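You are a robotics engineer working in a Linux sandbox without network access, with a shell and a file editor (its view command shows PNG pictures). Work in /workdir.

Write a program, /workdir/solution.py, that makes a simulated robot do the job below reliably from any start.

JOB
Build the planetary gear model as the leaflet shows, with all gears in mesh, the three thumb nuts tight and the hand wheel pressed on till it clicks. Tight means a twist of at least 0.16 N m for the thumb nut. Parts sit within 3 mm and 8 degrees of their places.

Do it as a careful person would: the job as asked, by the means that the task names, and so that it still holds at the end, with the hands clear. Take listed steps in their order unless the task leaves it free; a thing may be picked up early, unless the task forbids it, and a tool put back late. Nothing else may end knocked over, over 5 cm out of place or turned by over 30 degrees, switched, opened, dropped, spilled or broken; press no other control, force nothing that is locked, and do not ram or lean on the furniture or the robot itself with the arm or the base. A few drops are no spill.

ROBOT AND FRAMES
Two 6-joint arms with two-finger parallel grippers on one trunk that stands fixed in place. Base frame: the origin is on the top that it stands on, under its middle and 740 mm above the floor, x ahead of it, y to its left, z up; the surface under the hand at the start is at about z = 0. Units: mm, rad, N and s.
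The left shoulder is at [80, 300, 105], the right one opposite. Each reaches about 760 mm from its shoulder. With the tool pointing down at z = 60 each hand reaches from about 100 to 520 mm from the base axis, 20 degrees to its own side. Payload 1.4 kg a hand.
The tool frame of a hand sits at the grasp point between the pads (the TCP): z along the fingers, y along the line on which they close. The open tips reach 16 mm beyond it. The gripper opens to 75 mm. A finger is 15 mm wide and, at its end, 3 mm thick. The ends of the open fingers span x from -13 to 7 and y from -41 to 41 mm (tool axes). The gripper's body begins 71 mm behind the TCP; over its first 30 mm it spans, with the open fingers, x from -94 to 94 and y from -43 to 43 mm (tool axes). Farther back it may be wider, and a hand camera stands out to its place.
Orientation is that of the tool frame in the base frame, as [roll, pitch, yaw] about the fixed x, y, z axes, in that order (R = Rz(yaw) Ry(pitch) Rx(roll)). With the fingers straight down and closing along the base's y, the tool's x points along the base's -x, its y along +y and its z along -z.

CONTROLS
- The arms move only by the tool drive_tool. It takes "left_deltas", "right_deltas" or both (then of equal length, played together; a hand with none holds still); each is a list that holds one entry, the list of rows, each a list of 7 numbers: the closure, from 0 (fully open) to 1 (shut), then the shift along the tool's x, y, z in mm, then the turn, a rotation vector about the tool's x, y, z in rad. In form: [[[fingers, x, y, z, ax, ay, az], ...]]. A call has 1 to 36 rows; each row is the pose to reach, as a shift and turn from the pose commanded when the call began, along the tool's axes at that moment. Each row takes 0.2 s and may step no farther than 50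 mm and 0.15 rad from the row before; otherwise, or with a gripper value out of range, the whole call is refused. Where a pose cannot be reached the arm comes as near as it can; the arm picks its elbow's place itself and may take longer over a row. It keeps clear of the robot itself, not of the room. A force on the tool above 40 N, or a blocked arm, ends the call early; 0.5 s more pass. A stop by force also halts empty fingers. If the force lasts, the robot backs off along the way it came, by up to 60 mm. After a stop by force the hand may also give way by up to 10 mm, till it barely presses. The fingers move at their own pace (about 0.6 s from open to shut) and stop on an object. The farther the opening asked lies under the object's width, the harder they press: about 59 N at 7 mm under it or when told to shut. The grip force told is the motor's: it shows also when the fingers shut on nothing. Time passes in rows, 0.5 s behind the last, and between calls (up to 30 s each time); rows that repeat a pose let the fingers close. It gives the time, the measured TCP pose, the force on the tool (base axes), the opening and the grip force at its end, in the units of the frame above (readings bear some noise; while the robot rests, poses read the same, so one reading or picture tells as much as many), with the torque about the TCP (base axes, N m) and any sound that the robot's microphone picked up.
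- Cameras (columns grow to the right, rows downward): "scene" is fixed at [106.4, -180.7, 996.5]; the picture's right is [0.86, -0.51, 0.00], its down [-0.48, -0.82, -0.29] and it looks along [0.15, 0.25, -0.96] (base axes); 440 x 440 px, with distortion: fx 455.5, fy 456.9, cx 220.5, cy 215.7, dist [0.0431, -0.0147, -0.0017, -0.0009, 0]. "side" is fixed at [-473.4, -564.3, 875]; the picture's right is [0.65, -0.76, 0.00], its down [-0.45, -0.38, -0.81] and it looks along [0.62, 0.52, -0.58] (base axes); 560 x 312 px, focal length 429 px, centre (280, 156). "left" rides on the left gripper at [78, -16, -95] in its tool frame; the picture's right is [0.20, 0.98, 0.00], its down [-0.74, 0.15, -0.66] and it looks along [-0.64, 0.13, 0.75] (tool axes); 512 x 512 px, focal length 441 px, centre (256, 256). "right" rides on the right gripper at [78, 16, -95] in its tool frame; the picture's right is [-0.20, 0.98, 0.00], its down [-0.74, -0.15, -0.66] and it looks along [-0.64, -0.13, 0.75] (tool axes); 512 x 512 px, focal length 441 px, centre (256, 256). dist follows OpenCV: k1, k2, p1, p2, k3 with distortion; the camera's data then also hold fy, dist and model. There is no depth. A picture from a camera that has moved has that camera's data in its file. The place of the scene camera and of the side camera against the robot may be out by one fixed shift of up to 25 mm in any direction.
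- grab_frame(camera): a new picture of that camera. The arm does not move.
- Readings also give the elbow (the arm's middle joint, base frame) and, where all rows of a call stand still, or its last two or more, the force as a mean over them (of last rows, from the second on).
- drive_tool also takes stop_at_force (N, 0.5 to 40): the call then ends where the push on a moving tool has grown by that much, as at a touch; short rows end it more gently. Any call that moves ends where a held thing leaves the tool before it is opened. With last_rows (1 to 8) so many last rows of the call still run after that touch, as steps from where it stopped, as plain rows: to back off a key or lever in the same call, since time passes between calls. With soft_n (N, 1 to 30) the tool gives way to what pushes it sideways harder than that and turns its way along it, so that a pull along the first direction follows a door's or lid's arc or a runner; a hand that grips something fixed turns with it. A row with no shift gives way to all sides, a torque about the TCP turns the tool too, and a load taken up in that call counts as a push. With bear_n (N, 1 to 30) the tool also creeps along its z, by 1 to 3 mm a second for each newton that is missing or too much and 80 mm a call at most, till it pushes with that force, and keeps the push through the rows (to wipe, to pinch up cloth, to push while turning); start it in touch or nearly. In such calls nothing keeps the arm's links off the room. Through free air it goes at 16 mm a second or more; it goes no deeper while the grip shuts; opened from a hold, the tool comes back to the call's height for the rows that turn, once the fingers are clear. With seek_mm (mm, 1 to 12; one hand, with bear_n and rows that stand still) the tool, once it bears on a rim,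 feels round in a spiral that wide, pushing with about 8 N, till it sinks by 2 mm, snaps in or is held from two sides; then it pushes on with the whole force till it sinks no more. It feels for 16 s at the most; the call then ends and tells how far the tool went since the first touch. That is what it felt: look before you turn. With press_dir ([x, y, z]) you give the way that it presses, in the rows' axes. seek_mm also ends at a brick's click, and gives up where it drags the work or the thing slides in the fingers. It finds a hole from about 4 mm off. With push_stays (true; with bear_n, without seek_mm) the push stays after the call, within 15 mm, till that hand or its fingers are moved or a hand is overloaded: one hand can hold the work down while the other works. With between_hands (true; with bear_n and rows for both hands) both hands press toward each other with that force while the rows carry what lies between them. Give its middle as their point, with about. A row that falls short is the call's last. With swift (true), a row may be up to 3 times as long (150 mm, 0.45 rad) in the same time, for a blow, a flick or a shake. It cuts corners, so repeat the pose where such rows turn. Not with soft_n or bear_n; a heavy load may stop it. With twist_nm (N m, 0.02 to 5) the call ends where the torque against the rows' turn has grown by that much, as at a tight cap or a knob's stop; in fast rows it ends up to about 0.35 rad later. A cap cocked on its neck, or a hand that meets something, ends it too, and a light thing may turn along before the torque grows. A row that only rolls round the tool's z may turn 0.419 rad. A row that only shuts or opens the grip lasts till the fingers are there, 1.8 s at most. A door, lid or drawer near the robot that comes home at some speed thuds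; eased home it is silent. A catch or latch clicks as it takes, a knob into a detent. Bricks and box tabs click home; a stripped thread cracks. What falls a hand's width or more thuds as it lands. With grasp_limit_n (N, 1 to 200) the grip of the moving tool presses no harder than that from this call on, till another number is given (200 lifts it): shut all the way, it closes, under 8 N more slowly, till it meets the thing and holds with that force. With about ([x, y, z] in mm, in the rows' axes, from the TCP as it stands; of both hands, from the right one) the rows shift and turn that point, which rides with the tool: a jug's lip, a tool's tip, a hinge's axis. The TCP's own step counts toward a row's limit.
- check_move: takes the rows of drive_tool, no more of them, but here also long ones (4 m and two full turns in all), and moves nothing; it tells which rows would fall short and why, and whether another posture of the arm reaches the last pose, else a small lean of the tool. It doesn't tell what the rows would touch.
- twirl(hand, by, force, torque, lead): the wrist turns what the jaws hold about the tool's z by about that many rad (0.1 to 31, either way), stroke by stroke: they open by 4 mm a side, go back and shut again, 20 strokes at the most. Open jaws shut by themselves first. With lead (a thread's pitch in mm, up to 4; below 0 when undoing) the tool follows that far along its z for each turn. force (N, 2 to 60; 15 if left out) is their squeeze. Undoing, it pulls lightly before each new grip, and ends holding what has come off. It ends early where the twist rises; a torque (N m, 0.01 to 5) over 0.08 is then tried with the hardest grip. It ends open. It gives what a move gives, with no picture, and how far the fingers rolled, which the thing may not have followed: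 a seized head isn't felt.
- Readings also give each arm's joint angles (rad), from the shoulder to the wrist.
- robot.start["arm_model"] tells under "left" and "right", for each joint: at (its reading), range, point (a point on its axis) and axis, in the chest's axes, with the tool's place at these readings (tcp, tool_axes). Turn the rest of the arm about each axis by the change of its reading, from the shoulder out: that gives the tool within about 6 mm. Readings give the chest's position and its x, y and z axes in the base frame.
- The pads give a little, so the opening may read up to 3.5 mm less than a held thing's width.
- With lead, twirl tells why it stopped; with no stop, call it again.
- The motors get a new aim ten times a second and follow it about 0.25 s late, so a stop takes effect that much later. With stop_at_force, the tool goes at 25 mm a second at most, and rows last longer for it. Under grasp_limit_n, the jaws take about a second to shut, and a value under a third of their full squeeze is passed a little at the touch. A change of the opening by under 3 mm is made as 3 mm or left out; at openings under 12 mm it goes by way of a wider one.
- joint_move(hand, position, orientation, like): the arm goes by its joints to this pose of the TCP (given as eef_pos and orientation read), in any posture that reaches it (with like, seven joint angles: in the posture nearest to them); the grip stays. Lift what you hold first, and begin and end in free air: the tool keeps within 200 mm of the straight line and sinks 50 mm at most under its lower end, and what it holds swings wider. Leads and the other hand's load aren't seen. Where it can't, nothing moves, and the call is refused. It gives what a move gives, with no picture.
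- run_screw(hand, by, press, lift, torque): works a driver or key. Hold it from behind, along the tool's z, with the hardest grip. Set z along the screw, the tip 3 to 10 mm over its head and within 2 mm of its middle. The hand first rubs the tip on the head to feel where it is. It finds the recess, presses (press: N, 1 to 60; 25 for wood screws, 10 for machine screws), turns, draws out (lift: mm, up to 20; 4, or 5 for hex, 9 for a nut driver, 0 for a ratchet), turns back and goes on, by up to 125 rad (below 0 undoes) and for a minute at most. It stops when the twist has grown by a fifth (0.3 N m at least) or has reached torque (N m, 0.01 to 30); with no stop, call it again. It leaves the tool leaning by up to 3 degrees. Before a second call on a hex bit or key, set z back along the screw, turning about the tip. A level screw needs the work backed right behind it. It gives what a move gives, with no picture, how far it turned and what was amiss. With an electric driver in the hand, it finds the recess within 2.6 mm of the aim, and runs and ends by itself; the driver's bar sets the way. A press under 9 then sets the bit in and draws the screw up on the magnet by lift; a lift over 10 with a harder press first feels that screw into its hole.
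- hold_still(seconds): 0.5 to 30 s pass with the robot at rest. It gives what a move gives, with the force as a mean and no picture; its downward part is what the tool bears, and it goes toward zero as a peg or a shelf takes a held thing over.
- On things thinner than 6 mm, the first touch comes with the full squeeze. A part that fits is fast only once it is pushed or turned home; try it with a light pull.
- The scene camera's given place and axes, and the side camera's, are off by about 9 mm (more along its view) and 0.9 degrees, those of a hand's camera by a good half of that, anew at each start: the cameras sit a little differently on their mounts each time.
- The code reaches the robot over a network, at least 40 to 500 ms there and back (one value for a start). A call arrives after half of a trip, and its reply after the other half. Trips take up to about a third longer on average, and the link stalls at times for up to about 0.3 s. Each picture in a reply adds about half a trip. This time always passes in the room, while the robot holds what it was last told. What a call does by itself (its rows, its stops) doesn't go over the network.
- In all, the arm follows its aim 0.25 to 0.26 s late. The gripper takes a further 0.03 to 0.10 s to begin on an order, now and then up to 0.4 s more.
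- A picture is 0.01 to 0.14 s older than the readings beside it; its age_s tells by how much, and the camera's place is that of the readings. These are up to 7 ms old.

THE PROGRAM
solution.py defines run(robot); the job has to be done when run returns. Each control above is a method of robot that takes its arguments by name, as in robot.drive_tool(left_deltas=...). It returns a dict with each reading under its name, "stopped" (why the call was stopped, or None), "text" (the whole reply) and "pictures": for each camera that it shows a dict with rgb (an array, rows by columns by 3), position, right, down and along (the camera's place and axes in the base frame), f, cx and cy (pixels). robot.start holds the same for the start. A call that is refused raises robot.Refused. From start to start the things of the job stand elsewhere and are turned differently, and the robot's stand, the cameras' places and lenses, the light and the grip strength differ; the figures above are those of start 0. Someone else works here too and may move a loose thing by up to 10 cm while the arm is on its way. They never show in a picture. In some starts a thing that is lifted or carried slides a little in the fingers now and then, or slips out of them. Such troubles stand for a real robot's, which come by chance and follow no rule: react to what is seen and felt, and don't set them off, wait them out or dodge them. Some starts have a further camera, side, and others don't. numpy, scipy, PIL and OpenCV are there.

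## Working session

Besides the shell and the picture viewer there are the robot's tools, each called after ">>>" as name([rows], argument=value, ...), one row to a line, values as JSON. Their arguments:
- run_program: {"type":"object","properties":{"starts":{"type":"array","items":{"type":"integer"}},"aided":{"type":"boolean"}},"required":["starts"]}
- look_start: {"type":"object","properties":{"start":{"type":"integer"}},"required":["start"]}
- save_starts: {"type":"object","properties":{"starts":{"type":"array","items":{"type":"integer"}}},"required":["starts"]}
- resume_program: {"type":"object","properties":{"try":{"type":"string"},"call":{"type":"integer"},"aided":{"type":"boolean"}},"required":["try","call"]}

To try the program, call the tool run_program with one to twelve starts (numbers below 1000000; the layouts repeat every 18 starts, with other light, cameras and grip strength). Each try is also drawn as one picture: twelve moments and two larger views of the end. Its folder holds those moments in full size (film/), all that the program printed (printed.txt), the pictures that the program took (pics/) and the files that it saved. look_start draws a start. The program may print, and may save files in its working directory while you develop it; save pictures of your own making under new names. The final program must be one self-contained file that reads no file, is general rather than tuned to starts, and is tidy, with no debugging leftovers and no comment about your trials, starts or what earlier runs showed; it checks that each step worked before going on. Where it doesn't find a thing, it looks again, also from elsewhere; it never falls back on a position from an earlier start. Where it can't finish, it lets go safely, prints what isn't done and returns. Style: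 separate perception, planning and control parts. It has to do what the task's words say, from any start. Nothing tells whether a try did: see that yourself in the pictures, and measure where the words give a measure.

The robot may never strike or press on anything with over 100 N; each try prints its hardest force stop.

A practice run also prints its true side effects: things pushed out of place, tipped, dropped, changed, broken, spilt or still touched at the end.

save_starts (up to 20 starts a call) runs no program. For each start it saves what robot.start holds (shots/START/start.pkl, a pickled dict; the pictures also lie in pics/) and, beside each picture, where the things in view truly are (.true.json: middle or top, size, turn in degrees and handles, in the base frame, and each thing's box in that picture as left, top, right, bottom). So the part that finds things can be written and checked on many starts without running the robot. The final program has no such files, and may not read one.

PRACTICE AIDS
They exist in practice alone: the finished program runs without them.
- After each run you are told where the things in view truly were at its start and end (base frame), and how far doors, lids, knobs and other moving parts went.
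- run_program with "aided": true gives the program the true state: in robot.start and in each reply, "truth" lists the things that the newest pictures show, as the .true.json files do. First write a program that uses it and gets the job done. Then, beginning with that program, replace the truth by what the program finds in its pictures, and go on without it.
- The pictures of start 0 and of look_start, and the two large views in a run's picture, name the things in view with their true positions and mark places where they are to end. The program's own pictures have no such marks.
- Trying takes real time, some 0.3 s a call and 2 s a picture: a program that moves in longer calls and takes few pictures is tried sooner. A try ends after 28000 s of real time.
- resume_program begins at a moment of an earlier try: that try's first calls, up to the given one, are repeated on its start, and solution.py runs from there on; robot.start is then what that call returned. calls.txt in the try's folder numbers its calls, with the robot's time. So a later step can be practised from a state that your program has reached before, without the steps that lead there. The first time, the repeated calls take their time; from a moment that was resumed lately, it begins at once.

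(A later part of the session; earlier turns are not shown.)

```bash
cd /workdir && cat src/60*.py src/70*.py
```

```text
# ======================================================================
# Control: moving one hand
# ======================================================================

class Trouble(Exception):
    """A step went wrong. The text says how; `place` is where a part went missing."""

    def __init__(self, text, place=None):
        super().__init__(text)
        self.place = place


class Hand:
    def __init__(self, robot, side):
        self.robot, self.side, self.room = robot, side, Room()
        start = robot.start
        self.linkage = Linkage(start["arm_model"][side], np.array(start["chest position"]))
        self.inward = -1 if side == "left" else 1
        self.u, self.slack, self.jitter = None, np.zeros(6), np.zeros(6)
        self.load, self.clicked = None, False
        self.offsets = [np.zeros(3)]    # how far the poses that come with pictures lie from the readings
        self.note(start)
        self.closure = float(np.clip(1 - self.opening / WIDEST, 0, 1))
        self.arm = ArmModel(self.linkage, side, measure_mount([Picture(start["pictures"][side])], side, self.opening))

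    def note(self, reply, passed=()):
        """Takes in the readings of a reply; `passed` are the joint angles on the way there."""
        key = self.side + "_"
        self.told = np.array(reply[key + "eef_pos"])
        self.reading = pose(Rotation.from_euler("xyz", reply[key + "orientation"]).as_matrix(), self.told + np.median(self.offsets, 0))
        self.opening, self.force = reply[key + "grip_width"], np.array(reply[key + "contact_force"])
        self.torque = np.array(reply[key + "wrist_torque"])
        self.stopped = reply.get("stopped")
        self.clicked |= any(word in str(reply.get("heard")) for word in ("snap", "click"))
        self.fell_short = any("out of reach" in name for name in reply)
        for u in [*passed, self.linkage.angles(self.reading)]:
            if u is not None:
                if self.u is not None:
                    self.slack = np.clip(self.slack + (u - self.u) / ArmModel.PLAY, -1, 1)
                self.u = u
        if self.load and self.opening < 0.6 * self.load.width:
            shape, self.load = self.load.shape, None
            raise Trouble(f"the {shape.name} has slipped from the fingers", self.tool[:3, 3])

    @property
    def tool(self):
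        return self.arm.tool(self.u, self.slack) @ from_twist(self.jitter)

    def drive(self, rows, **options):
        """Plays rows of twists from the commanded pose."""
        rows = [[self.closure, *map(float, row)] for row in rows]
        return self.robot.drive_tool(**{self.side + "_deltas": [rows]}, **options)

    def follow(self, path, **options):
        """Goes through poses, given as they would be read. Tells whether it got to the end."""
        longest = 0.44 if options.get("swift") else 0.148
        while path:
            path = self.straight(self.reading, path[0], 45) + path[1:]
            rows = np.array([to_twist(inverse(self.reading) @ T) for T in path[:36]])
            count = 1 + int(np.cumprod(norm(np.diff(rows[:, 3:], axis=0), axis=1) < longest).sum())
            reply = self.drive(rows[:count], **options)
            self.note(reply, [] if reply.get("stopped") else [self.linkage.angles(T) for T in path[:count - 1]])
            if self.stopped or self.fell_short:
                return False
            path = path[count:]
        return True

    def trace(self, poses, **options):
        """Goes through true poses that lie close together."""
        return self.follow([self.linkage.chain(self.aim(T))[0] for T in poses], **options)

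    def aim(self, T):
        """The joint readings that put the tool at T."""
        T = T @ inverse(from_twist(self.jitter))
        u = self.arm.readings(T, self.slack)
        if u is not None:
            u = self.arm.readings(T, np.clip(self.slack + (u - self.u) / ArmModel.PLAY, -1, 1))
        if self.linkage.margin(u) < -0.01:
            raise Trouble(f"the {self.side} hand cannot reach a pose")
        return u

    def gap(self, u, opening=None):
        """How far the arm keeps from the robot's body and the furniture at these joint readings: as read, and truly."""
        hand = hand_balls(self.opening if opening is None else opening, self.side)
        laden = np.r_[hand, np.pad(self.rim(), ((0, 0), (0, 1)))]
        read, true = Bulk(self.linkage, u, hand), Bulk(self.linkage, self.arm.angles(u), laden)
        return min(read.own_gap(), true.own_gap(), self.room.gap(moved(self.arm.stand, true.balls)))

    def straight(self, start, goal, step):
        move = to_twist(inverse(start) @ goal)
        n = int(max(norm(move[:3]) / step, norm(move[3:]) / 0.12)) + 1
        return [start @ from_twist(move * k / n) for k in range(1, n + 1)]

    def move(self, *goals, step=30.0, **options):
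        """Goes in straight lines through true poses."""
        path = [self.reading]
        for T in goals:
            path += self.straight(path[-1], self.linkage.chain(self.aim(T))[0], step)
        if not self.follow(path[1:], **options) and self.stopped:
            raise Trouble(f"the {self.side} hand was stopped: {self.stopped}")

    def settle(self, goal, within=0.6, tries=3):
        """Comes down onto a true pose. The joints stick, so each try ends with the same descent."""
        if norm(self.tool[:3, 3] - goal[:3, 3]) > 3:
            self.move(goal, step=6)
        for _ in range(tries):
            miss = self.tool[:3, 3] - goal[:3, 3]
            if norm(miss[:2]) < within and abs(miss[2]) < 2 * within:
                break
            self.move(*(shift(*0.3 * miss + z * UP) @ goal for z in (7, 7, 3.5, 0)))
        if norm(self.force) > 9 and norm(self.tool[:3, 3] - goal[:3, 3]) > 2.5:
            raise Trouble(f"the {self.side} hand has met something", goal[:3, 3])

    def way_down(self):
        """The direction, in the axes of the rows, in which the tool truly goes straight down."""
        way = (inverse(self.reading) @ self.linkage.chain(self.aim(shift(z=-20) @ self.tool))[0])[:3, 3]
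        return [float(x) for x in way / norm(way)]

    def press(self, force, seconds):
        """Goes straight down until it pushes with this force."""
        self.note(self.drive(np.zeros((int(np.clip(5 * seconds, 5, 36)), 6)), bear_n=force, press_dir=self.way_down()))

    def rise(self, by):
        """Goes straight up by this much, or as far as the arm can."""
        here = self.tool
        for z in np.arange(by, 4, -5):
            if self.linkage.margin(self.arm.readings(shift(z=z) @ here)) > 0.02:
                return self.move(shift(z=min(z, 10)) @ here, shift(z=z) @ here, step=12)

    def swing(self, start, goal):
        """A way between two joint readings along which the tool's height changes evenly."""
        ends = [self.linkage.chain(u)[0] for u in (start, goal)]
        for n in itertools.count(1):
            path = [self.linkage.chain(start + (goal - start) * s)[0] for s in np.linspace(0, 1, n + 1)]
            for T, z in zip(path, np.linspace(ends[0][2, 3], ends[1][2, 3], n + 1)):
                T[2, 3] = z
            steps = np.array([to_twist(inverse(a) @ b) for a, b in zip(path, path[1:])])
            if norm(steps[:, :3], axis=1).max() < 45 and norm(steps[:, 3:], axis=1).max() < 0.125:
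                return path[1:]

    def rim(self):
        """Points round the underside of the part in the fingers, if there is one."""
        if not self.load:
            return np.zeros((0, 3))
        return apply(self.load.pose, arc(self.load.shape.radius, 0, self.load.shape.radius / 2)[:, :3])

    def underside(self):
        """The lowest points of the fingers and of their load."""
        return np.r_[[(x, y, TIP) for x in (-7, 7) for y in (-41, 41)], self.rim()]

    def lowest(self, T):
        return apply(T, self.underside())[:, 2].min()

    def squeeze(self, path):
        """How much nearer to anything a way comes than it should."""
        stops = [u for u in map(self.linkage.angles, path) if u is not None]
        gaps = [self.gap(a + (b - a) * s) for a, b in zip(stops, stops[1:]) for s in (0, 1 / 3, 2 / 3)] + [self.gap(stops[-1])]
        return min(12, gaps[0], gaps[-1]) - min(gaps)

    def aloft(self, T):
        """A pose above T that is clear of everything, moved in or out and leaned as far as the arm needs."""
        low, found = self.linkage.chain(self.aim(T))[0], []
        T = shift(y=-self.room.overlap(T[:3, 3], max(75, norm(self.underside(), axis=1).max() + 5))) @ T
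        out = bearing_of(T[:3, 3] - self.linkage.foot)
        changes = itertools.product(range(-90, 150, 10), np.arange(-0.4, 0.8, 0.1))
        for back, lean in sorted(changes, key=lambda c: abs(c[0]) + 200 * abs(c[1])):
            above = pose(rz(out) @ ry(-lean) @ rz(-out) @ T[:3, :3], T[:3, 3] - back * ray(out))
            above[2, 3] += max(0.0, CLEAR - self.lowest(above))
            u = self.arm.readings(above)
            if self.linkage.margin(u) > 0.015:
                way = [low, *self.straight(low, self.linkage.chain(u)[0], 35)]
                found.append((self.squeeze(way) + max(0.0, 12 - self.gap(u, WIDEST)), above))
                if found[-1][0] < 1.5:
                    break
        if not found:
            raise Trouble(f"the {self.side} hand cannot rise from a pose")
        return cheapest(found)[0][1]

    def drawn(self, u, least, most):
        """Joint readings like these, with the tool's distance from the arm's foot brought within these bounds."""
        reach = norm(self.linkage.chain(u)[0][:2, 3] - self.linkage.foot[:2])
        if least <= reach <= most:
            return u
        return np.r_[self.aim(self.post(np.clip(reach, least, most), self.inward * np.degrees(u[0])))[:5], u[5]]

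    def route(self, start, goal, attempt):
        """A swing between two joint readings, drawn in or out as far as it takes to pass, and more on later attempts."""
        routes = []
        for bounds in ((0, np.inf), (0, 220), (200, 220), (160, 170), (260, 300), (0, 170 if self.load else 120))[2 * attempt:]:
            ends = [start, self.drawn(start, *bounds), self.drawn(goal, *bounds), goal]
            path = [T for a, b in zip(ends, ends[1:]) if a is not b for T in self.swing(a, b)]
            routes.append((self.squeeze([self.linkage.chain(start)[0], *path]), path))
            if routes[-1][0] < 1.5:
                break
        return cheapest(routes)[0][1]

    def travel(self, goal, within=8.0):
        """Rises, swings over, and comes down to a true pose."""
        for attempt in range(3):
            here, path = self.tool, [self.reading]
            self.jitter = np.zeros(6)
            if self.lowest(here) < CLEAR - 5:
                path += self.straight(path[-1], self.linkage.chain(self.aim(self.aloft(here)))[0], 35)
            low = self.lowest(goal) < CLEAR
            path += self.route(self.linkage.angles(path[-1]), self.aim(self.aloft(goal) if low else goal), attempt)
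            if low:
                path += self.straight(path[-1], self.linkage.chain(self.aim(goal))[0], 20)
            if self.follow(path[1:]) or not self.stopped and norm(self.tool[:3, 3] - goal[:3, 3]) < within:
                return
            if self.stopped:
                break
        raise Trouble(f"the {self.side} hand was stopped on its way: {self.stopped or 'out of reach'}")

    def grip(self, opening, force=200):
        self.closure = float(np.clip(1 - opening / WIDEST, 0, 1))
        self.note(self.drive([np.zeros(6)], grasp_limit_n=force))

    def spread(self, opening=WIDEST):
        """Sets the empty fingers to an opening; to open them, it first goes where there is room."""
        if opening > self.opening + 3 and (self.lowest(self.tool) < 65 or self.gap(self.u, opening) < 8):
            self.travel(self.aloft(self.tool), within=np.inf)
        if abs(opening - self.opening) > 3:
            self.grip(opening)

    def let_go(self, spare=8.0):
        self.load = None
        self.grip(self.opening + spare)

    def feel(self):
        self.note(self.robot.hold_still(seconds=0.6))

    def frame(self):
        return self.robot.grab_frame(camera=self.side)["pictures"][self.side]

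    def view(self):
        picture = Picture(self.frame(), self.arm.balance)
        picture.mask_gripper(self.arm.mount, self.opening)
        reading = picture.reported @ inverse(nominal_mount(self.side))
        self.offsets = self.offsets[-8:] + [reading[:3, 3] - self.told]
        u = self.linkage.angles(reading)
        if u is not None:
            self.u, self.reading = u, reading
        return View(self.arm, self.u, self.slack, picture)

    def carried(self, view):
        """The part in the fingers, if any, as a list of (shape, pose)."""
        return [(self.load.shape, view.tool @ self.load.pose)] if self.load else []

    def post(self, reach, angle):
        """A pose high above the table, at this distance from the arm's foot and this angle toward the other arm."""
        heading = self.inward * np.radians(angle)
        for height, lean in ((140, 0), (125, 0), (112, 0), (112, 0.1), (112, 0.2)):
            T = pose(tool_axes(heading, lean), (*(self.linkage.foot + reach * ray(heading))[:2], height))
            T[2, 3] += max(0.0, CLEAR - self.lowest(T))
            if self.linkage.margin(self.arm.readings(T)) > 0.07:
                break
        return T

    def can_go(self, T):
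        u = self.arm.readings(T)
        return self.linkage.margin(u) > 0.06 and T[1, 3] * self.inward < 135 and self.gap(u) > 10

    def lookout(self, point, turn=0.0, lean=0.0, roll=0.0, distance=90.0):
        """A pose, high above the table, from which the camera sees a point."""
        heading = bearing_of(point - self.linkage.foot)
        for back, more in sorted(itertools.product(range(-60, 250, 10), (0, 0.1, 0.2)), key=lambda c: abs(c[0]) + 550 * c[1]):
            R = rz(heading) @ ry(-more) @ tool_axes(turn, lean, roll)
            T = pose(R, point - R @ (-45, 0, distance) - back * ray(heading + turn / 2))
            T[2, 3] = max(T[2, 3], 115)
            if self.can_go(T) and norm(T[:2, 3] - self.linkage.foot[:2]) > 100:
                return T
        return None

    def park(self):
        if norm(self.tool[:3, 3] - self.post(170, -5)[:3, 3]) > 40:
            self.travel(self.post(170, -5), within=30)


# ======================================================================
# Control: looking for things
# ======================================================================

class Scout:
    """Moves the hand cameras about to calibrate the arms and to find the parts."""

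    FIND = ((200, 25), (200, 55), (300, 45), (300, 20), (120, 60), (200, 0), (330, 60), (260, 70), (330, 75))
    BASE_VIEWS = ((0, 0, 0, 90), (1.0, 0, 0, 90), (-1.0, 0, 0, 90), (-0.5, 0.3, 0.3, 130), (0.5, 0.3, -0.3, 130), (0, 0.35, 0, 170))
    SWEEP = ((340, 50), (340, 25), (340, 0), (320, -20), (220, -35), (220, 0), (220, 72), (120, 105), (120, 55), (120, 5), (120, -45))
    SPOTS = [np.array([x, y, 0.0]) for x in (110, 250, 390) for y in range(-520, 640, 145)]

    def __init__(self, scene, hands, steps):
        self.scene, self.hands, self.steps = scene, hands, steps
        self.swept = []         # the hands that have looked over their side of the table

    def call(self, hand):
        """Has the other hand make room for this one."""
        for other in self.hands:
            if other is not hand:
                other.park()

    def nearest(self, point):
        hand = min(self.hands, key=lambda h: norm(point[:2] - h.linkage.foot[:2]))
        self.call(hand)
        return hand

    def needed(self, shape):
        return sum(step.shape is shape and step.placed is None for step in self.steps)

    def lacking(self):
        found = [t.shape for t in self.scene.parts if trust(t) > 0.25 and self.scene.missed(t) < 2]
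        return {shape for shape in LOOKS if found.count(shape) < self.needed(shape)}

    def look(self, hand, parts=None, shaded=None):
        """Takes a picture and brings the map up to date with it."""
        view = hand.view()
        self.scene.observe(view, hand.carried(view), parts, shaded)
        hand.jitter = view.jitter
        return view

    def watch(self, hand):
        """Takes a picture in which the base should be seen where it is believed to be."""
        view, scene = self.look(hand, []), self.scene
        score = scene.base.scores.get(view.number, 1.0)
        if scene.base not in view.fits and score < 0.35 and not scene.refind_base(view, hand.carried(view)) and score < 0.2:
            raise Trouble("the base is not where it was")
        hand.jitter = view.jitter
        return view

    def visit(self, hand, T):
        """Looks from a pose, if the hand can go there."""
        if T is None or not hand.can_go(T):
            return None
        hand.travel(T, within=np.inf)
        view = self.look(hand)
        view.picture.forget()
        return view

    def measure_camera(self, hand):
        """Measures the camera's place on the hand from the fingers, seen against several backgrounds."""
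        pictures = []
        for reach, angle in ((220, 10), (140, 40), (140, 5), (200, 25)):
            hand.travel(hand.post(reach, angle), within=np.inf)
            pictures.append(Picture(hand.frame()))
        hand.arm.seen_mount = measure_mount(pictures, hand.side, hand.opening)
        hand.arm.set(hand.arm.x)

    def calibrate(self, hand):
        """Measures an arm's errors from views of the base. Tells whether it has found the base."""
        scene = self.scene
        self.call(hand)
        if not any(view.arm is hand.arm for view in scene.map.views):
            self.measure_camera(hand)
        places = [hand.lookout(scene.base.position, *view) for view in self.BASE_VIEWS] if scene.base else []
        for T in places + [hand.post(*place) for place in self.FIND]:
            if hand.arm not in scene.greys:
                self.visit(hand, T)
        for view in self.BASE_VIEWS if hand.arm in scene.greys else ():
            self.visit(hand, hand.lookout(scene.base.position, *view))
        return hand.arm in scene.greys

    def sweep(self, hand):
        scene = self.scene
        if hand.side == "left":
            for turn in (0.0, 0.5):
                self.visit(hand, hand.lookout(scene.room.bench[:3, 3] * (1, 1, 0) - (50, 50, 0), turn))
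            scene.room.find_bench(scene.map.views[-2:])
        for reach, angle in self.SWEEP:
            self.visit(hand, next(filter(hand.can_go, (hand.post(reach + more, angle) for more in (0, 20, 40, 60))), None))
        self.swept.append(hand)

    def survey(self):
        scene = self.scene
        for hand in self.hands * 2:
            if hand not in self.swept and self.calibrate(hand):
                self.sweep(hand)
        if len(self.swept) < len(self.hands):
            raise Trouble("a hand's camera does not find the base")
        for view in scene.map.views:
            if view.arm in scene.greys:
                view.picture.balance = view.arm.balance
                scene.observe(view)
                scene.explore(view, LOOKS)
                view.picture.forget()
        scene.weed()
        scene.settle()
        self.confirm([t for t in scene.parts if trust(t) < 0.6 or tilt_of(t.pose) > 0.3])
        self.search()

    def confirm(self, things):
        """Looks at doubtful parts from two more sides, and from a third if they may have fallen over."""
        for thing in things:
            hand = self.nearest(thing.position)
            views = [self.visit(hand, hand.lookout(thing.position, turn)) for turn in (0.7, -0.7)]
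            if thing.level is None or trust(thing) < 0.3:
                views.append(self.visit(hand, hand.lookout(thing.position, lean=-0.15, distance=75)))
                self.scene.reorient(thing, [view for view in views if view])
        self.scene.weed()
        self.scene.settle()

    def search(self, near=None, turns=(0.0,)):
        """Looks round a point, and then all over the table, until no part is lacking."""
        scene = self.scene
        if near is None:
            coverage = scene.floor.coverage()
            spots = sorted(self.SPOTS, key=lambda spot: scene.floor.at(coverage, spot))
        else:
            near = near * (1, 1, 0)
            spots = [near, *(near + 80 * ray(k * PI / 2) for k in range(4)), *sorted(self.SPOTS, key=lambda spot: norm(spot - near))]
        for turn, spot in itertools.product(turns, spots):
            shapes, known = self.lacking(), scene.parts
            if not shapes:
                return
            hand = self.nearest(spot)
            view = self.visit(hand, hand.lookout(spot, turn))
            if view:
                for raised in (0, 22, 40) if norm(spot - scene.base.position) < 170 else (0,):
                    scene.explore(view, shapes, raised, tumbled=True)
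                self.confirm([t for t in scene.parts if t not in known])

    def comb(self, shape):
        """Looks at the base from all round for a part that is hard to see on it or in its shadow."""
        scene, views, known = self.scene, [], self.scene.parts
        for spot in apply(scene.base.pose, [60 * ray(k * PI / 2) for k in range(4)]):
            hand = self.nearest(spot)
            views += filter(None, (self.visit(hand, hand.lookout(spot, turn)) for turn in (-0.9, 0.0, 0.9)))
        scene.comb(views, shape)
        self.confirm([t for t in scene.parts if t not in known])

    def base_views(self, hand):
        """Views of the base from one side after another. If it has been moved, it is found again."""
        found = False
        for k in range(len(self.BASE_VIEWS) + len(self.FIND)):
            wide = k - len(self.BASE_VIEWS)
            T = hand.lookout(self.scene.base.position, *self.BASE_VIEWS[k]) if wide < 0 else hand.post(*self.FIND[wide])
            view = self.visit(hand, T)
            if view and (self.scene.base in view.fits or self.scene.refind_base(view, hand.carried(view), anywhere=True)):
                found = True
                yield view
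        if not found:
            raise Trouble("the base is not to be found")
```

```bash
cd /workdir && cat src/45*.py; cat off.py o15.py hooks.py
```

```text
def trust(thing):
    """The evidence that a part is where the map has it."""
    return sum(max(score - 0.5, -0.12) for score in thing.scores.values())


class Floor:
    """What the table top looks like from above: bare, covered by a wooden board, or neither."""
    ORIGIN, GRAIN, SIZE = np.array([-60.0, -700.0]), 3.0, (240, 480)

    def __init__(self):
        self.votes = np.zeros((3, *self.SIZE), np.float32)
        self.points = np.dstack([*np.indices(self.SIZE) * self.GRAIN + self.ORIGIN[:, None, None], np.full(self.SIZE, 4.0)])

    def add(self, view):
        points = apply(inverse(view.camera), self.points)
        uv = view.picture.project(points)
        weight = view.picture.shows(uv) * (points[..., 2] > 20) * ramp(norm(points, axis=2), 450, 200) ** 2
        r, g, b = np.moveaxis(sample(view.picture.image, uv), 2, 0) + 1
        wood = (b / r < 0.7) & (g / r < 0.9) & (g / r > 0.55) & (r > 35)
        bare = (np.abs(b / r - 1) < 0.22) & (np.abs(g / r - 1) < 0.14) & (r > 45)
        self.votes += weight * np.array([bare, wood, ~(wood | bare)])

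    def at(self, grid, points):
        cells = np.clip(np.round((np.asarray(points)[..., :2] - self.ORIGIN) / self.GRAIN).astype(int), 0, np.array(self.SIZE) - 1)
        return grid[cells[..., 0], cells[..., 1]]

    def heights(self):
        wood = np.uint8(self.votes[1] > self.votes[0])
        wood = cv2.morphologyEx(cv2.morphologyEx(wood, cv2.MORPH_OPEN, np.ones((3, 3))), cv2.MORPH_CLOSE, np.ones((13, 13)))
        return 6.0 * cv2.morphologyEx(wood, cv2.MORPH_OPEN, np.ones((17, 17)))

    def coverage(self):
        return cv2.blur(np.minimum(self.votes.sum(0), 1), (41, 41))

    def room(self):
        """The distance from each cell to the nearest one that is not bare table."""
        bare = np.uint8(self.votes[0] > self.votes[1] + self.votes[2])
        return self.GRAIN * cv2.distanceTransform(cv2.morphologyEx(bare, cv2.MORPH_CLOSE, np.ones((2, 2))), cv2.DIST_L2, 3)


class Room:
    """What stands round the work: the bench to its left, the leaflet behind it, the wall to its right."""

    def __init__(self):
        self.middle = self.bench = None
        self.doubt = 22.0       # how far the bench may be from where it is taken to be

    def place(self, base):
        self.middle, self.bench = base[:2], shift(base[0], base[1] + 410, Bench.top)

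    def find_bench(self, views):
        spread = np.diag([16, 12, 1, 0.003, 0.003, 0.03]) ** 2
        fits = [(fit_shape(v.picture, Bench(), inverse(v.camera) @ self.bench, spread), v) for v in views
                if norm(v.camera[:2, 3] - self.bench[:2, 3]) < 260]
        fits = [(fit, v) for fit, v in fits if fit.seen > 0.35 and fit.score > 0.25]
        if fits:
            fit, view = max(fits, key=lambda item: item[0].score)
            self.bench, self.doubt = view.camera @ fit.pose, 3.0

    def gap(self, balls):
        """How far these balls keep from all this."""
        if self.middle is None:
            return np.inf
        x, y, z = (apply(inverse(self.bench), balls[:, :3]) + (self.doubt, self.doubt, 0)).T
        bench, upon_bench = beyond(-x, -y, z), beyond(55 - x, 30 - y, z - 120)
        x, y, z = (balls[:, :3] - (*self.middle, 0)).T
        leaflet_stand = beyond(0.9 * (185 + 0.5 * z - x), np.abs(y) - 250, z - 290)
        return (np.min([bench, upon_bench, leaflet_stand, y + 630], 0) - balls[:, 3]).min()

    def overlap(self, point, radius):
        """How far a circle round a point has to move to the right to be clear of the bench."""
        if self.middle is None:
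            return 0.0
        x, y, _ = apply(inverse(self.bench), point) + self.doubt
        return max(0.0, y + np.sqrt(radius ** 2 - min(x, 0) ** 2)) if x > -radius else 0.0


class Scene:
    """Keeps track of the base and of the loose parts through the views of both hands."""

    def __init__(self, arms):
        self.map, self.floor, self.room = Map(arms), Floor(), Room()
        self.model, self.base = Base(), None
        self.greys = {}         # for each calibrated arm, the colours in which its camera saw the slate
        self.misses = []        # places at which a part could not be taken
        self.dim = []           # places at which a part shows only faintly

    @property
    def parts(self):
        return [thing for thing in self.map.things if thing is not self.base]

    def bodies(self, but=None):
        """Everything known to stand about, as (shape, pose)."""
        return [(t.shape, t.pose) for t in self.map.things if t is not but and (t is self.base or trust(t) > 0)]

    def in_front(self, view, but=None, extra=()):
        """The bodies near a view's line of sight, in the camera's frame."""
        back = inverse(view.camera)
        bodies = [(shape, back @ T) for shape, T in [*self.bodies(but), *extra]]
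        return [(shape, T) for shape, T in bodies if T[2, 3] > 0 and (np.abs(T[:2, 3]) < 0.6 * T[2, 3] + 1.5 * shape.radius).all()]

    def track(self, view, thing, extra=(), least=0.6):
        """Fits a known thing where it should be in a view. None if it is not in sight."""
        T = inverse(view.camera) @ thing.pose
        if norm(T[:3, 3]) > min(600 if thing is self.base else 430, (view.camera[2, 3] - thing.position[2]) / 0.3):
            return None
        others = self.in_front(view, thing, extra)
        if view.picture.visible(thing.shape, T, others)[1] < least:
            return None
        slack = (0.5, 0.5, 0.5, 0, 0, 0) if thing is self.base else (1.5, 1.5, 1.5, 0.01, 0.01, 0.01)
        fit = fit_shape(view.picture, thing.shape, T, 4 * self.map.doubt(view, thing) + np.diag(slack) ** 2, others)
        fit.score += 0.15 * any(norm(apply(thing.pose, thing.shape.middle) - place) < 8 for place in self.dim)
        return fit

    def observe(self, view, extra=(), parts=None, shaded=None):
        """Refines the map with what a view shows of the base and of these parts (of all, if none are named).

        `shaded` is a part right under the hand, of which fainter edges will do."""
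        if view not in self.map.views:
            self.map.views.append(view)
        if view.arm not in self.greys and not self.calibrate(view):
            return
        for group in ([self.base], self.parts if parts is None else parts):
            for thing in (t for t in group if t not in view.fits):
                fit = self.track(view, thing, extra, 0.2 if thing is self.base else 0.35 if thing.shape.radius > 40 else 0.6)
                if fit:
                    thing.scores[view.number] = fit.score
                    if fit.score > (0.35 if thing in (self.base, shaded) else 0.48):
                        view.fits[thing] = fit
            self.map.solve(1)
        if self.base in view.fits and not self.model.mounted:
            self.balance(view)

    def calibrate(self, view):
        """Ties an arm to the map by a first sight of the base."""
        fit = find_base(view.picture, view.camera, self.model, loose=True)
        if fit:
            self.base = self.base or self.map.add(self.model, view.camera @ fit.pose)
            view.fits[self.base], self.greys[view.arm] = fit, []
            self.map.solve(4)
            self.room.place(self.base.position)
        return fit is not None

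    def refind_base(self, view, extra=(), anywhere=False):
        """Looks for a base that has been moved: close by, or anywhere in the view. Tells whether it is found."""
        others = self.in_front(view, self.base, extra)
        spread = (8, 8, 1, 0.005, 0.005, 0.08)
        fit = fit_shape(view.picture, self.model, inverse(view.camera) @ self.base.pose, np.diag(spread) ** 2, others)
        if fit.score < 0.38 and anywhere:
            fit = find_base(view.picture, view.camera, self.model, False, others) or fit
        if fit.score < 0.38 or fit.seen < 0.2:
            return False
        view.fits[self.renew(self.base, spread, view.camera @ fit.pose)] = fit
        self.map.views += [view] * (view not in self.map.views)
        self.map.solve(2)
        return True

    def balance(self, view):
        uv = view.picture.project(apply(view.fits[self.base].pose, arc(58, 0, 10)[:, :3]))
        uv = uv[view.picture.shows(uv)]
        if len(uv) > 15:
            grey = np.median(sample(view.picture.rgb, uv[None])[0], 0) + 1.0
            self.greys[view.arm].append(grey / grey.mean())
            view.arm.balance = 1 / np.median(self.greys[view.arm], 0)

    def explore(self, view, shapes, raised=0.0, tumbled=False):
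        """Adds the parts of these shapes that a view shows and the map lacks: on the table, or raised on the base."""
        def wanted(shape, T):
            known = any(t.shape is shape and norm(t.position[:2] - T[:2, 3]) < 1.5 * shape.radius for t in self.parts)
            supported = not raised or norm(T[:2, 3] - self.base.position[:2]) < 100
            resting = -10 < shape.lowest(T) - raised < 32 and (tumbled or tilt_of(T) < 0.8)
            on_robot = norm(T[:2, 3]) < 50 or any((np.abs(T[:2, 3] - arm.linkage.foot[:2]) < (30, 100)).all() for arm in self.map.arms)
            free = -50 < T[0, 3] < 600 and not on_robot and self.room.gap(np.array([(*T[:3, 3], 0)])) > -self.room.doubt
            mounted = any(s is shape and norm((self.base.pose @ seat - T)[:2, 3]) < shape.radius for s, seat in self.model.mounted)
            return not known and supported and resting and free and not mounted

        for shape, fit in detect(view.picture, view.camera, shapes, wanted, self.in_front(view), raised, tumbled):
            thing = self.map.add(shape, view.camera @ fit.pose, (10, 10, 10, 0.2, 0.2, 0.2))
            thing.scores[view.number], view.fits[thing] = fit.score, fit
        self.map.solve(2)

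    def reorient(self, thing, views):
        """Tries a part in all the ways it can lie against these views together, and enters it anew if another is better."""
        shape, middle = thing.shape, apply(thing.pose, thing.shape.middle)
        sights = [(view.picture, inverse(view.camera), self.in_front(view, thing)) for view in views]

        def merit(T):
            return sum(picture.slide(shape, back @ T, 3, others)[0] for picture, back, others in sights)

        best = max((shape.centred(R, middle) for R in shape.orientations()), key=merit)
        if len(views) > 1 and merit(best) > merit(thing.pose):
            self.discard(thing)
            self.map.add(shape, best, (2, 2, 2, 0.07, 0.07, 0.07))

    def hiding_places(self, views, shape):
        """Clusters of free points on and round the base that have a shape's colour in all views that show them, with these sights."""
        tints = [cv2.GaussianBlur(np.float32(side_colour(shape)(view.picture.image)), (0, 0), 5) for view in views]
        for cell in np.mgrid[-120:121:16, -120:121:16, -13:36:16].reshape(3, -1).T:
            local = cell + np.mgrid[-7:8:2, -7:8:2, -7:8:2].reshape(3, -1).T
            slate = beyond(*(np.abs(local[:, :2]) - Base.radius).T, local[:, 2])
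            points, sights = apply(self.base.pose, local), []
            free = np.minimum(slate, to_tubes(local, self.model.tubes()).min(0)) > 4
            for view, tint in zip(views, tints):
                back, eye = inverse(view.camera), apply(inverse(self.base.pose), view.camera[:3, 3])
                uv = view.picture.project(apply(back, points))
                shown = free & view.picture.shows(uv)
                if shown.any():
                    shown &= ~self.model.hides(local, eye, 0)
                    free &= ~shown | (sample(tint, uv[None]).ravel() > 0.8)
                    sights.append((view.picture, back, shown))
            free &= sum(shown for *_, shown in sights) >= 3
            if free.any():
                yield points[free], [(picture, back, shown[free]) for picture, back, shown in sights if shown[free].any()]

    def comb(self, views, shape):
        """Enters the likeliest part of a shape on or beside the base that these views show only when taken together."""
        starts = sorted((fit_jointly(sights, shape, points) for points, sights in self.hiding_places(views, shape)),
                        key=lambda start: -start[0])
        tried, best = [], (0.0, None)
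        for _, T in starts:
            middle = apply(T, shape.middle)
            if len(tried) < 8 and all(norm(middle[:2] - place[:2]) > 9 for place in tried + self.misses):
                tried.append(middle)
                self.dim.append(middle)
                thing = self.map.add(shape, T, (2, 2, 2, 0.15, 0.15, 0.15))
                for view in views:
                    self.observe(view, parts=[thing])
                best = max(best, (trust(thing) * (len(thing.scores) > 2), thing.pose), key=lambda item: item[0])
                self.discard(thing)
                self.dim.pop()
        if best[1] is not None:
            self.dim.append(apply(best[1], shape.middle))
            self.map.add(shape, best[1], (2, 2, 2, 0.1, 0.1, 0.1))

    def note_part(self, shape, T):
        """Enters a part that a hand has left at T."""
        self.map.add(shape, T, (2, 2, 1, 0.01, 0.01, 0.03)).scores[None] = 1.5
        self.map.solve(1)

    def missed(self, thing):
        """How often a hand has failed to take a part at this place."""
        return sum(norm(place[:2] - thing.position[:2]) < 8 for place in self.misses)

    def discard(self, thing):
        for view in self.map.views:
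            view.fits.pop(thing, None)
        self.map.remove(thing)

    def weed(self):
        """Checks all parts against all open views, and drops those that these do not bear out."""
        for _ in range(2):
            for view in self.map.views:
                self.observe(view)
                view.picture.forget()
            kept = []
            for thing in sorted(self.parts, key=trust, reverse=True):
                clash = any(max(t.shape.radius, thing.shape.radius) < 25 and norm(t.position - thing.position)
                            < 0.8 * (t.shape.radius + thing.shape.radius) for t in kept)
                if trust(thing) > 0 and not clash:
                    kept.append(thing)
                else:
                    self.discard(thing)

    def settle(self):
        """Notes what the open views show of the table top, and closes them."""
        for view in self.map.views:
            if view.arm in self.greys:
                self.floor.add(view)
                view.picture.forget()
        self.map.fold()

    def renew(self, thing, spread, T=None):
        """Allows for a thing having been moved by about this much, or to T. Gives its new entry in the map."""
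        new = self.map.add(thing.shape, thing.pose if T is None else T, spread)
        new.scores = dict(thing.scores)
        self.base = new if thing is self.base else self.base
        self.map.remove(thing)
        return new

    def fit_held(self, view, load):
        """Measures how a part lies in the fingers; it may have slid since it was taken."""
        back, others = inverse(view.arm.mount), self.in_front(view)
        others = [(shape, T) for shape, T in others if shape is self.model]
        to_part = adjoint(pose(load.expected[:3, :3].T))
        firm, slid = (to_part @ np.diag(s) ** 2 @ to_part.T for s in ((0.8, 0.5, 0.7, 0.008, 0.02, 0.05), (4, 1, 4, 0.03, 0.15, 0.15)))
        fit = fit_shape(view.picture, load.shape, back @ load.expected, firm, others, shaded=True)
        other = fit_shape(view.picture, load.shape, back @ load.pose, slid, others, shaded=True)
        if other.score > fit.score + 0.05 + 0.3 * tilt_of(inverse(fit.pose) @ other.pose):
            fit, load.expected = other, view.arm.mount @ other.pose
        if fit.score > 0.28:
            load.pose = view.arm.mount @ fit.pose
        return fit

    def fit_mounted(self, view, shape, seat, extra=(), turn=0.02, lift=1.0):
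        """Fits a part near a seat on the base. Gives its pose in the base's frame, and the fit."""
        rest = Base()
        rest.mounted = [(s, T) for s, T in self.model.mounted if s is not shape or norm(T[:3, 3] - seat[:3, 3]) > 1]
        base = inverse(view.camera) @ self.base.pose
        others = [(rest, base)] + [(s, inverse(view.camera) @ T) for s, T in extra]
        doubt = np.diag([0.6, 0.6, lift, 0.02 * lift, 0.02 * lift, turn]) ** 2
        fit = fit_shape(view.picture, shape, base @ seat, doubt, others, shaded=True)
        return inverse(base) @ fit.pose, fit

    def find_on_pin(self, view, shape, seat, top):
        """The pose, in the base's frame, of a part that is on its pin at any height up to `top`. None if it is not seen."""
        best, least = None, 0.36
        for z in np.arange(0, top - seat[2, 3] + 2, 3):
            T, fit = self.fit_mounted(view, shape, shift(z=z) @ seat, turn=0.15, lift=1.5)
            if fit.score > least and fit.seen > 0.25:
                best, least = pose(rz(yaw_of(T)), (*seat[:2, 3], T[2, 3])), fit.score + 0.06 * (z == 0)
        return best

    def fit_gears(self, view, extra=()):
        """Measures how the mounted gears are turned. Gives the seats of those in view, each with whether its gear is on it."""
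        seats = []
        for k, (shape, T) in enumerate(self.model.mounted):
            if shape in (SUN, PLANET):
                found, fit = self.fit_mounted(view, shape, T, extra, turn=0.15, lift=0.3)
                if fit.score > 0.4 and fit.seen > 0.2:
                    self.model.mounted[k] = shape, pose(rz(yaw_of(found)), T[:3, 3])
                if fit.seen > 0.35 and shape is PLANET:
                    seats.append((k, fit.score > 0.28 and found[2, 3] < T[2, 3] + 1.3))
        return seats


@dataclass
class Load:
    """A part in a hand: its pose in the tool's frame as measured, and as the grasp lets one expect."""
    shape: Shape
    pose: np.ndarray
    expected: np.ndarray
    width: float

"""offline: views from a run's pictures"""
from dev import *
import dev,json
class Refused(Exception): pass
class FR: start={}; Refused=Refused
dev.R=Rec(FR())
def load(run,n): return undump(f'/workdir/runs/{run}/state_{n}.gz')
def frames(run,side=None):
    out=[]
    for f in glob.glob(f'/workdir/runs/{run}/pics/*.png'):
        n,s=os.path.basename(f)[:-4].split('_')
        if s in ('left','right') and side in (None,s): out.append((int(n),s,f))
    return sorted(out)
def view(job,f,opening=75):
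    side=f[:-4].split('_')[-1]; h=job.hands[side=='right']
    fr={k:np.array(v) if isinstance(v,list) else v for k,v in json.load(open(f[:-3]+'json')).items()}; fr['rgb']=cv2.imread(f)[:,:,::-1].copy()
    p=Picture(fr,h.arm.balance); p.mask_gripper(h.arm.mount,opening)
    return View(h.arm,h.linkage.angles(p.reported@inverse(nominal_mount(side))),np.zeros(6),p)
def draw(v,items,s=2,box=None):
    pic=v.picture; im=cv2.resize((255*(pic.rgb[:,:,::-1]/255.)**.7).astype(np.uint8),None,fx=s,fy=s,interpolation=cv2.INTER_CUBIC)
    for shape,T,col in items:
        for p in pic.project(apply(T,pic.visible(shape,T,spacing=5)[0][:,:3])): cv2.circle(im,tuple((((p+.5)*s-.5)*16).astype(int)),12,col,-1,cv2.LINE_AA,4)
    if box is not None:
        c=(pic.project(box[0])*s).astype(int); r=box[1]*s; im=np.pad(im,((r,r),(r,r),(0,0)))[max(c[1],0):c[1]+2*r,max(c[0],0):c[0]+2*r]
    return im[::-1,::-1].copy()
def by_call(run):
    calls=[int(l.split()[0]) for l in open(f'/workdir/runs/{run}/calls.txt') if 'grab_frame' in l]
    fs=[f for n,s,f in frames(run) if n>0]
    return dict(zip(calls[::-1],fs[::-1])) if len(calls)>=len(fs) else (len(calls),len(fs))
def closeup(v,items,point,r=40,s=5):
    im=cv2.resize((255*(v.picture.rgb[:,:,::-1]/255.)**.75).astype(np.uint8),None,fx=s,fy=s,interpolation=cv2.INTER_CUBIC)
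    for shape,T in items:
        for p in v.picture.project(apply(T,v.picture.visible(shape,T)[0][:,:3])): cv2.circle(im,tuple(((p+.5)*s).astype(int)),1,(0,255,0),-1)
    c=np.clip((v.picture.project(point)*s).astype(int),0,511*s); r*=s
    return np.pad(im,((r,r),(r,r),(0,0)))[c[1]:c[1]+2*r,c[0]:c[0]+2*r][::-1,::-1].copy()
from off import *
def why(h,u,o):
    hb=hand_balls(o,h.side); r,t=Bulk(h.linkage,u,hb),Bulk(h.linkage,h.arm.angles(u),hb); B=moved(h.arm.stand,t.balls)
    g=[h.room.gap(B[k:k+1]) for k in range(len(B))]; k=int(np.argmin(g))
    return 'own %.0f/%.0f room %.0f ball %d/%d %s margin %.2f'%(r.own_gap(),t.own_gap(),g[k],k,len(B),B[k].round(),h.linkage.margin(u))
if __name__=='__main__':
  for run,n,shape in (('039_start72',132,NUT),('039_start72',132,PLANET),('039_start84',129,PLANET),('039_start86',116,PLANET),('036_start64',185,SLEEVE)):
    job=load(run,n); P=job.planner
    for t in [t for t in job.scene.parts if t.shape is shape]:
        P.refresh(t); print(run,where(t))
        h=job.hands[int(t.position[1]<100)]
        for lean in (0,.2,.4,.6,-.2,-.4):
            for c,g in P.picks(h,t,lean,[])[:1]:
                T=t.pose@g; o=opening_for(shape,10); print('   ',lean,'%.1f'%c,'hd %.0f'%np.degrees(bearing_of(-T[:3,0])),'clear %.1f'%P.clearance(h,T,o),why(h,h.arm.readings(T),o))
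import dev,resource,contextlib
from dev import *
def a_look(v,scout,hand,parts=None,shaded=None):
    it=[(t.shape,f.pose,(0,255,0)) for t,f in v.fits.items()]
    if not hand.load: overlay(v,it,'look')
    b=scout.scene.base
    if STAGE: log('look',hand.side,'jit',tw(from_twist(v.jitter)),'BASE %.2f'%b.scores.get(v.number,-1),' '.join('%s:%.2f'%(t.shape.name[:4],t.scores[v.number]) for t in scout.scene.parts if v.number in t.scores))
wrapm(Scout,'look',after=a_look)
def a_held(f,scene,v,load):
    overlay(v,[(t.shape,g.pose,(0,255,0)) for t,g in v.fits.items()]+[(load.shape,f.pose,(255,0,255))],'held')
    log(' held %.2f seen %.2f'%(f.score,f.seen),tw(inverse(load.expected)@load.pose),'part in base',tw(inverse(scene.base.pose)@v.tool@load.pose))
wrapm(Scene,'fit_held',after=a_held)
def a_mounted(r,scene,v,shape,seat,*a,**k):
    if k.get('lift')==1.5 and k.get('turn'): return
    log(' mounted',shape.name,'%.2f seen %.2f'%(r[1].score,r[1].seen),tw(inverse(seat)@r[0]),'z %.2f'%r[0][2,3],'yaw %.1f'%np.degrees(wrap(yaw_of(r[0]),shape.period or 7)))
    if shape is NUT: overlay(v,[(t.shape,g.pose,(0,255,0)) for t,g in v.fits.items()]+[(shape,r[1].pose,(255,0,255))],'on_nut')
wrapm(Scene,'fit_mounted',after=a_mounted)
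def a_pin(T,scene,v,shape,seat,top):
    f=scene.fit_mounted(v,shape,seat if T is None else T,turn=0.15,lift=1.5)[1]
    log(' ONPIN',shape.name,None if T is None else 'z %.2f (seat %.0f)'%(T[2,3],seat[2,3]),'%.2f seen %.2f'%(f.score,f.seen))
    overlay(v,[(t.shape,g.pose,(0,255,0)) for t,g in v.fits.items()]+[(shape,f.pose,(255,0,255))],'on_'+shape.name[:3])
wrapm(Scene,'find_on_pin',after=a_pin)
wrapm(Scene,'refind_base',after=lambda r,s,v,*a,**k:log('REFIND',r,k,tw(s.base.pose)))
def save(job):
    for v in job.scene.map.views: v.picture.forget()
    dump(job,'state_%d.gz'%dev.R.n)
def usage(): u=resource.getrusage(resource.RUSAGE_SELF); return 't=%.0f cpu=%.0f real=%.0f mem=%d'%(dev.R.t,u.ru_utime+u.ru_stime,time.time()-T0,u.ru_maxrss/1024)
def b_advance(job,step): save(job); log('=====',step.name,'' if step.placed is None else 'placed z %.2f'%step.placed[2,3],usage())
wrapm(Job,'advance',before=b_advance)
def parts(s): return [where(t) for t in sorted(s.parts,key=lambda t:t.shape.name)]
def b_recover(job,step,place): save(job); log('##### recover',step.name,place,usage())
wrapm(Job,'recover',before=b_recover,after=lambda r,job,*a:log('##### recovered',*parts(job.scene)))
def a_survey(r,s):
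    global STAGE; STAGE=1
    log('base',tw(s.scene.base.pose),'bench',s.scene.room.bench[:3,3]-s.scene.base.position,s.scene.room.doubt,'lacking',[x.name for x in s.lacking()],*parts(s.scene))
wrapm(Scout,'survey',after=a_survey)
wrapm(Scout,'search',before=lambda s,*a:log('search',a,[x.name for x in s.lacking()]))
wrapm(Scout,'comb',before=lambda s,*a:log('COMB',a[0].name))
wrapm(Scout,'confirm',before=lambda s,t:t and log('confirm',*map(where,t)),after=lambda r,s,t:t and log('  ->',*[where(p) for p in s.scene.parts if any(norm(p.position-q.position)<30 for q in t)]))
def b_take(f,plan,thing): log('take',plan.hand.side,where(thing),'cost %.1f'%plan.cost,'RELAY %s'%plan.goal[:3,3] if plan.relay else '','tilt %.2f'%tilt_of(thing.pose@plan.grasp@pose(POINTING_DOWN)))
wrapm(Fitter,'take',before=b_take)
wrapm(Fitter,'set_down',before=lambda f,p:log('set_down',p.goal[:3,3],p.cost))
wrapm(Fitter,'turn_nut',after=lambda r,f,h,s,a,**k:log('  turn %.2f of %.2f'%(r,a[-1]),list(k),state(h),'z %.2f'%s.placed[2,3],'t=%.0f'%dev.R.t))
wrapm(Fitter,'snug',after=lambda r,*a:log('  SNUG',r,a[3:]))
def inbase(h): return [tw(inverse(JOB.scene.base.pose)@h.tool@h.load.pose)] if h.load else []
wrapm(Hand,'move',after=lambda r,h,*g,**k:log('  move',(h.tool[:3,3]-g[-1][:3,3]).round(1),'F',h.force,*inbase(h)))
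wrapm(Hand,'press',after=lambda r,h,f,t:log('  press %d %.1fs'%(f,t),state(h),*inbase(h)))
wrapm(Hand,'grip',after=lambda r,h,o,**k:log('  grip %.1f'%o,k or '',state(h)))
_init=Trouble.__init__
def t_init(s,*a): _init(s,*a); log('TROUBLE',a,'<-',' '.join(f.name for f in traceback.extract_stack()[:-1] if f.filename.endswith('core.py')))
Trouble.__init__=t_init
STAGE=0; T0=time.time()
def run(robot):
    global JOB,STAGE
    import exp
    out=sys.stdout
    with open('log.txt','w') as f, contextlib.redirect_stdout(f):
        JOB=begin(robot); STAGE=bool(JOB.scene.base)
        try: exp.run(JOB,int(os.getcwd().split('start')[-1].split('/')[0]))
        except Exception:
            traceback.print_exc(file=sys.stdout); print(traceback.format_exc()[-500:],file=out)
            for h in JOB.hands:
                with contextlib.suppress(Exception): h.frame()
        log('END',usage()); save(JOB)
    print('left:',len(JOB.steps),[s.name for s in JOB.steps[:1]],'troubles',sum(s.troubles for s in JOB.done+JOB.steps),usage())
```

```bash
cd /workdir && ls runs/043_start105/state* runs/043_start102/state* runs/043_start101/state* | xargs -n1 basename | sort -t_ -k2 -n | tr '\n' ' '; echo; for s in 105 102 101; do ls runs/043_start$s/ | grep state | sed 's/state_//;s/.gz//' | sort -n | tr '\n' ' '; echo; done; cat lg.sh; cat reg.py; cat src/10*.py | sed -n 95,178p
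```

```text
state_130.gz state_150.gz state_152.gz state_171.gz state_172.gz state_175.gz state_193.gz state_198.gz state_201.gz state_216.gz state_221.gz state_221.gz state_241.gz state_247.gz state_256.gz state_263.gz state_268.gz state_283.gz state_290.gz state_296.gz state_299.gz state_308.gz state_310.gz state_322.gz state_329.gz state_334.gz state_344.gz state_355.gz state_357.gz state_365.gz state_375.gz state_378.gz state_386.gz state_396.gz state_399.gz state_409.gz state_411.gz state_432.gz state_434.gz state_462.gz state_469.gz state_477.gz state_486.gz state_530.gz state_537.gz state_550.gz state_563.gz state_573.gz state_658.gz state_716.gz state_831.gz state_859.gz state_903.gz state_917.gz state_996.gz state_1006.gz state_1025.gz state_1061.gz state_1064.gz state_1131.gz state_1268.gz state_1271.gz 
130 152 171 198 221 241 263 283 296 432 573 716 859 996 1131 1268 1271 
172 193 216 256 299 308 329 355 375 396 434 462 486 658 831 903 917 1006 1025 1061 1064 
150 175 201 221 247 268 290 310 322 334 344 357 365 378 386 399 409 411 469 477 530 537 550 563 
#!/bin/bash
grep -v '  move\|\] look\|  grip\|  press\| held\|mounted\|  turn \|confirm\|  ->' runs/$1/log.txt | cut -c1-${2:-200}
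"""offline planning regression"""
from off import *
import sys
def follow(h,path,**o):
    g=[h.gap(u) for u in map(h.linkage.angles,path) if u is not None]
    h.mingap=min(getattr(h,'mingap',99),min(g)); h.rows=getattr(h,'rows',0)+len(path)
    h.reading=path[-1]; h.u=h.linkage.angles(path[-1]); h.stopped=None; h.fell_short=False; return True
def grip(h,o,force=200): h.opening=o
Hand.follow=follow; Hand.grip=grip
def sim(job,verbose):
    sc,P=job.scene,job.planner; sc.dim=[]; out=[]; worst=[]
    for h in job.hands:
        h.jitter=np.zeros(6)
        out.append(h.side[0]+' no:'+str([p for p in Scout.SWEEP+Scout.FIND if not h.can_go(h.post(*p))]).replace(' ','')+' bv %d'%sum(h.lookout(sc.base.position,*v) is not None for v in Scout.BASE_VIEWS)
                   +' cam '+str([round(h.gap(h.arm.readings(h.post(*p)))) for p in ((220,10),(130,40),(130,5),(200,25),(170,-5))]))
    print('  ',*out,sep='\n   '); out=[]
    while job.steps:
        step=job.steps[0]
        for _ in range(4):
            try: plan,thing=job.choose(step)
            except Trouble as e:
                out.append('\n  FAIL %s %s %s\n'%(step.name,e,[where(t) for t in sc.parts if t.shape is step.shape])); plan=None; break
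            h=plan.hand; job.scout.call(h); h.mingap=99; shape=step.shape
            way,length=plan.approach(shape,thing.pose)
            high,low=(shift(z=z)@thing.pose@shift(*a*way)@plan.grasp for z,a in ((25,20),(0,length+7)))
            w=P.widest(h,thing,(high,low)); h.spread(w); h.travel(high); h.move(low); h.grip(opening_for(shape,10)); h.move(thing.pose@plan.grasp)
            h.grip(GRIPS[shape][0]); h.load=Load(shape,inverse(plan.grasp),inverse(plan.grasp),1); sc.map.remove(thing); job.fitter.clear_off(h,40)
            if plan.relay: h.travel(shift(z=20)@plan.goal@plan.grasp); h.move(plan.goal@plan.grasp); sc.note_part(shape,plan.goal)
            else:
                seat=pose(rz(yaw_of(inverse(sc.base.pose)@plan.goal)),step.at); h.travel(job.fitter.over(h,seat,max(65,step.entry+12))); h.move(job.fitter.over(h,seat,step.rest))
            h.load=None; h.grip(h.opening+8); job.fitter.clear_off(h,35)
            out.append('%s%s:%.1f%s%s%s'%(shape.name[:2],h.side[0].upper(),plan.cost,'>' if plan.relay else '','/w%d'%w if w<75 else '','/G%.0f'%h.mingap if h.mingap<10 else ''))
            if not plan.relay: break
        if step.shape is NUT:
            h,hd=P.stroke(apply(sc.base.pose,step.at)); out.append('[%s]'%(len(hd) if h else None))
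        sc.model.mounted.append((step.shape,shift(*step.at) if plan is None else seat)); job.done.append(job.steps.pop(0))
    print('  ',*out)
if __name__=='__main__':
    for a in sys.argv[1:]:
        run,n=a.split(':'); job=load(run,int(n)); t=time.time()
        print(int(run.split('start')[1])%18,run,job.scene.base.position.round(),len(job.steps)); sim(job,0); print('   %.0fs'%(time.time()-t),flush=True)


def moved(T, balls):
    """Balls, given as rows of x, y, z and radius, in T's parent frame."""
    return np.c_[apply(T, balls[:, :3]), balls[:, 3]]


def to_segment(points, a, b):
    along = np.subtract(b, a)
    return norm(points - a - np.clip((points - a) @ along / (along @ along), 0, 1)[:, None] * along, axis=1)


def beyond(*excesses):
    """The signed distance to a block, from how far points lie outside it along each of its axes."""
    return norm(np.maximum(excesses, 0), axis=0) + np.minimum(np.max(excesses, 0), 0)


def to_tubes(points, tubes):
    """The distances from points to upright tubes that reach down without end: one row for each tube."""
    x, y, inner, outer, _, top = np.array(tubes).T[:, :, None]
    r = np.hypot(points[:, 0] - x, points[:, 1] - y)
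    return beyond(np.maximum(r - outer, inner - r), points[:, 2] - top)


def information(*sigmas):
    return np.diag(1 / np.square(sigmas))


class Linkage:
    """Closed-form kinematics of an arm: turns about z, y, y, y, x and z."""

    def __init__(self, model, chest):
        joints = [0, 1, 3, 4, 5, 6]
        point = np.array(model["point"])[joints] + chest
        axis = np.array(model["axis"])[joints]
        tool = pose(Rotation.from_matrix(np.array(model["tool_axes"]).T).as_matrix(), np.array(model["tcp"]) + chest)
        wrist = point[5] + axis[5] * ((point[4] - point[5]) @ axis[5])
        self.foot = np.r_[point[0, :2], point[1, 2]]
        self.collar = norm(point[1] - self.foot)
        self.lengths = norm([point[2] - point[1], point[3] - point[2], wrist - point[3]], axis=1)
        self.hand = tool[:3, :3].T @ (tool[:3, 3] - wrist)
        sense = np.sign(np.sum(self.chain(self.angles(tool))[1] * axis, 1))
        travel = (np.array(model["range"])[joints] - np.array(model["at"])[joints, None]) * sense[:, None]
        self.low, self.high = (self.angles(tool)[:, None] + np.sort(travel)).T

    def chain(self, u, stretch=0.0):
        """The tool's pose, the joints' axes and a point on each of them."""
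        upper, fore, neck = self.lengths + stretch
        out, side = ray(u[0]), ray(u[0] + PI / 2)
        pitch = np.cumsum(u[1:4])
        along = np.outer(np.cos(pitch), out) - np.outer(np.sin(pitch), UP)
        shoulder = self.foot + self.collar * out
        elbow = shoulder + upper * along[0]
        knuckle = elbow + fore * along[1]
        R = rz(u[0]) @ ry(pitch[2])
        wrist = knuckle - neck * R[:, 2]
        R = R @ rx(u[4]) @ rz(u[5])
        axes = np.array([UP, side, side, side, along[2], R[:, 2]])
        R = R @ POINTING_DOWN
        return pose(R, wrist + R @ self.hand), axes, np.array([self.foot, shoulder, elbow, knuckle, wrist, wrist])

    def angles(self, T, stretch=0.0):
        """Joint angles for a pose of the tool, or None if it is too far away."""
        upper, fore, neck = self.lengths + stretch
        wrist = T[:3, 3] - T[:3, :3] @ self.hand - self.foot
        turn = bearing_of(wrist)
        M = rz(-turn) @ T[:3, :3] @ POINTING_DOWN
        pitch = np.arctan2(M[0, 2], M[2, 2])
        x = np.hypot(wrist[0], wrist[1]) - self.collar + neck * np.sin(pitch)
        z = wrist[2] + neck * np.cos(pitch)
        cosine = (x * x + z * z - upper ** 2 - fore ** 2) / (2 * upper * fore)
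        if abs(cosine) > 1:
            return None
        bend = np.arccos(cosine)
        lift = -np.arctan2(z, x) - np.arctan2(fore * np.sin(bend), upper + fore * cosine)
        return np.array([turn, lift, bend, pitch - lift - bend,
                         -np.arcsin(np.clip(M[1, 2], -1, 1)), np.arctan2(M[1, 0], M[1, 1])])

    def margin(self, u):
        """How far the joints are from their ends and from a stretched elbow."""
        if u is None:
            return -1.0
        return min((u - self.low).min(), (self.high - u).min(), (u[2] - 0.35) / 2)
```

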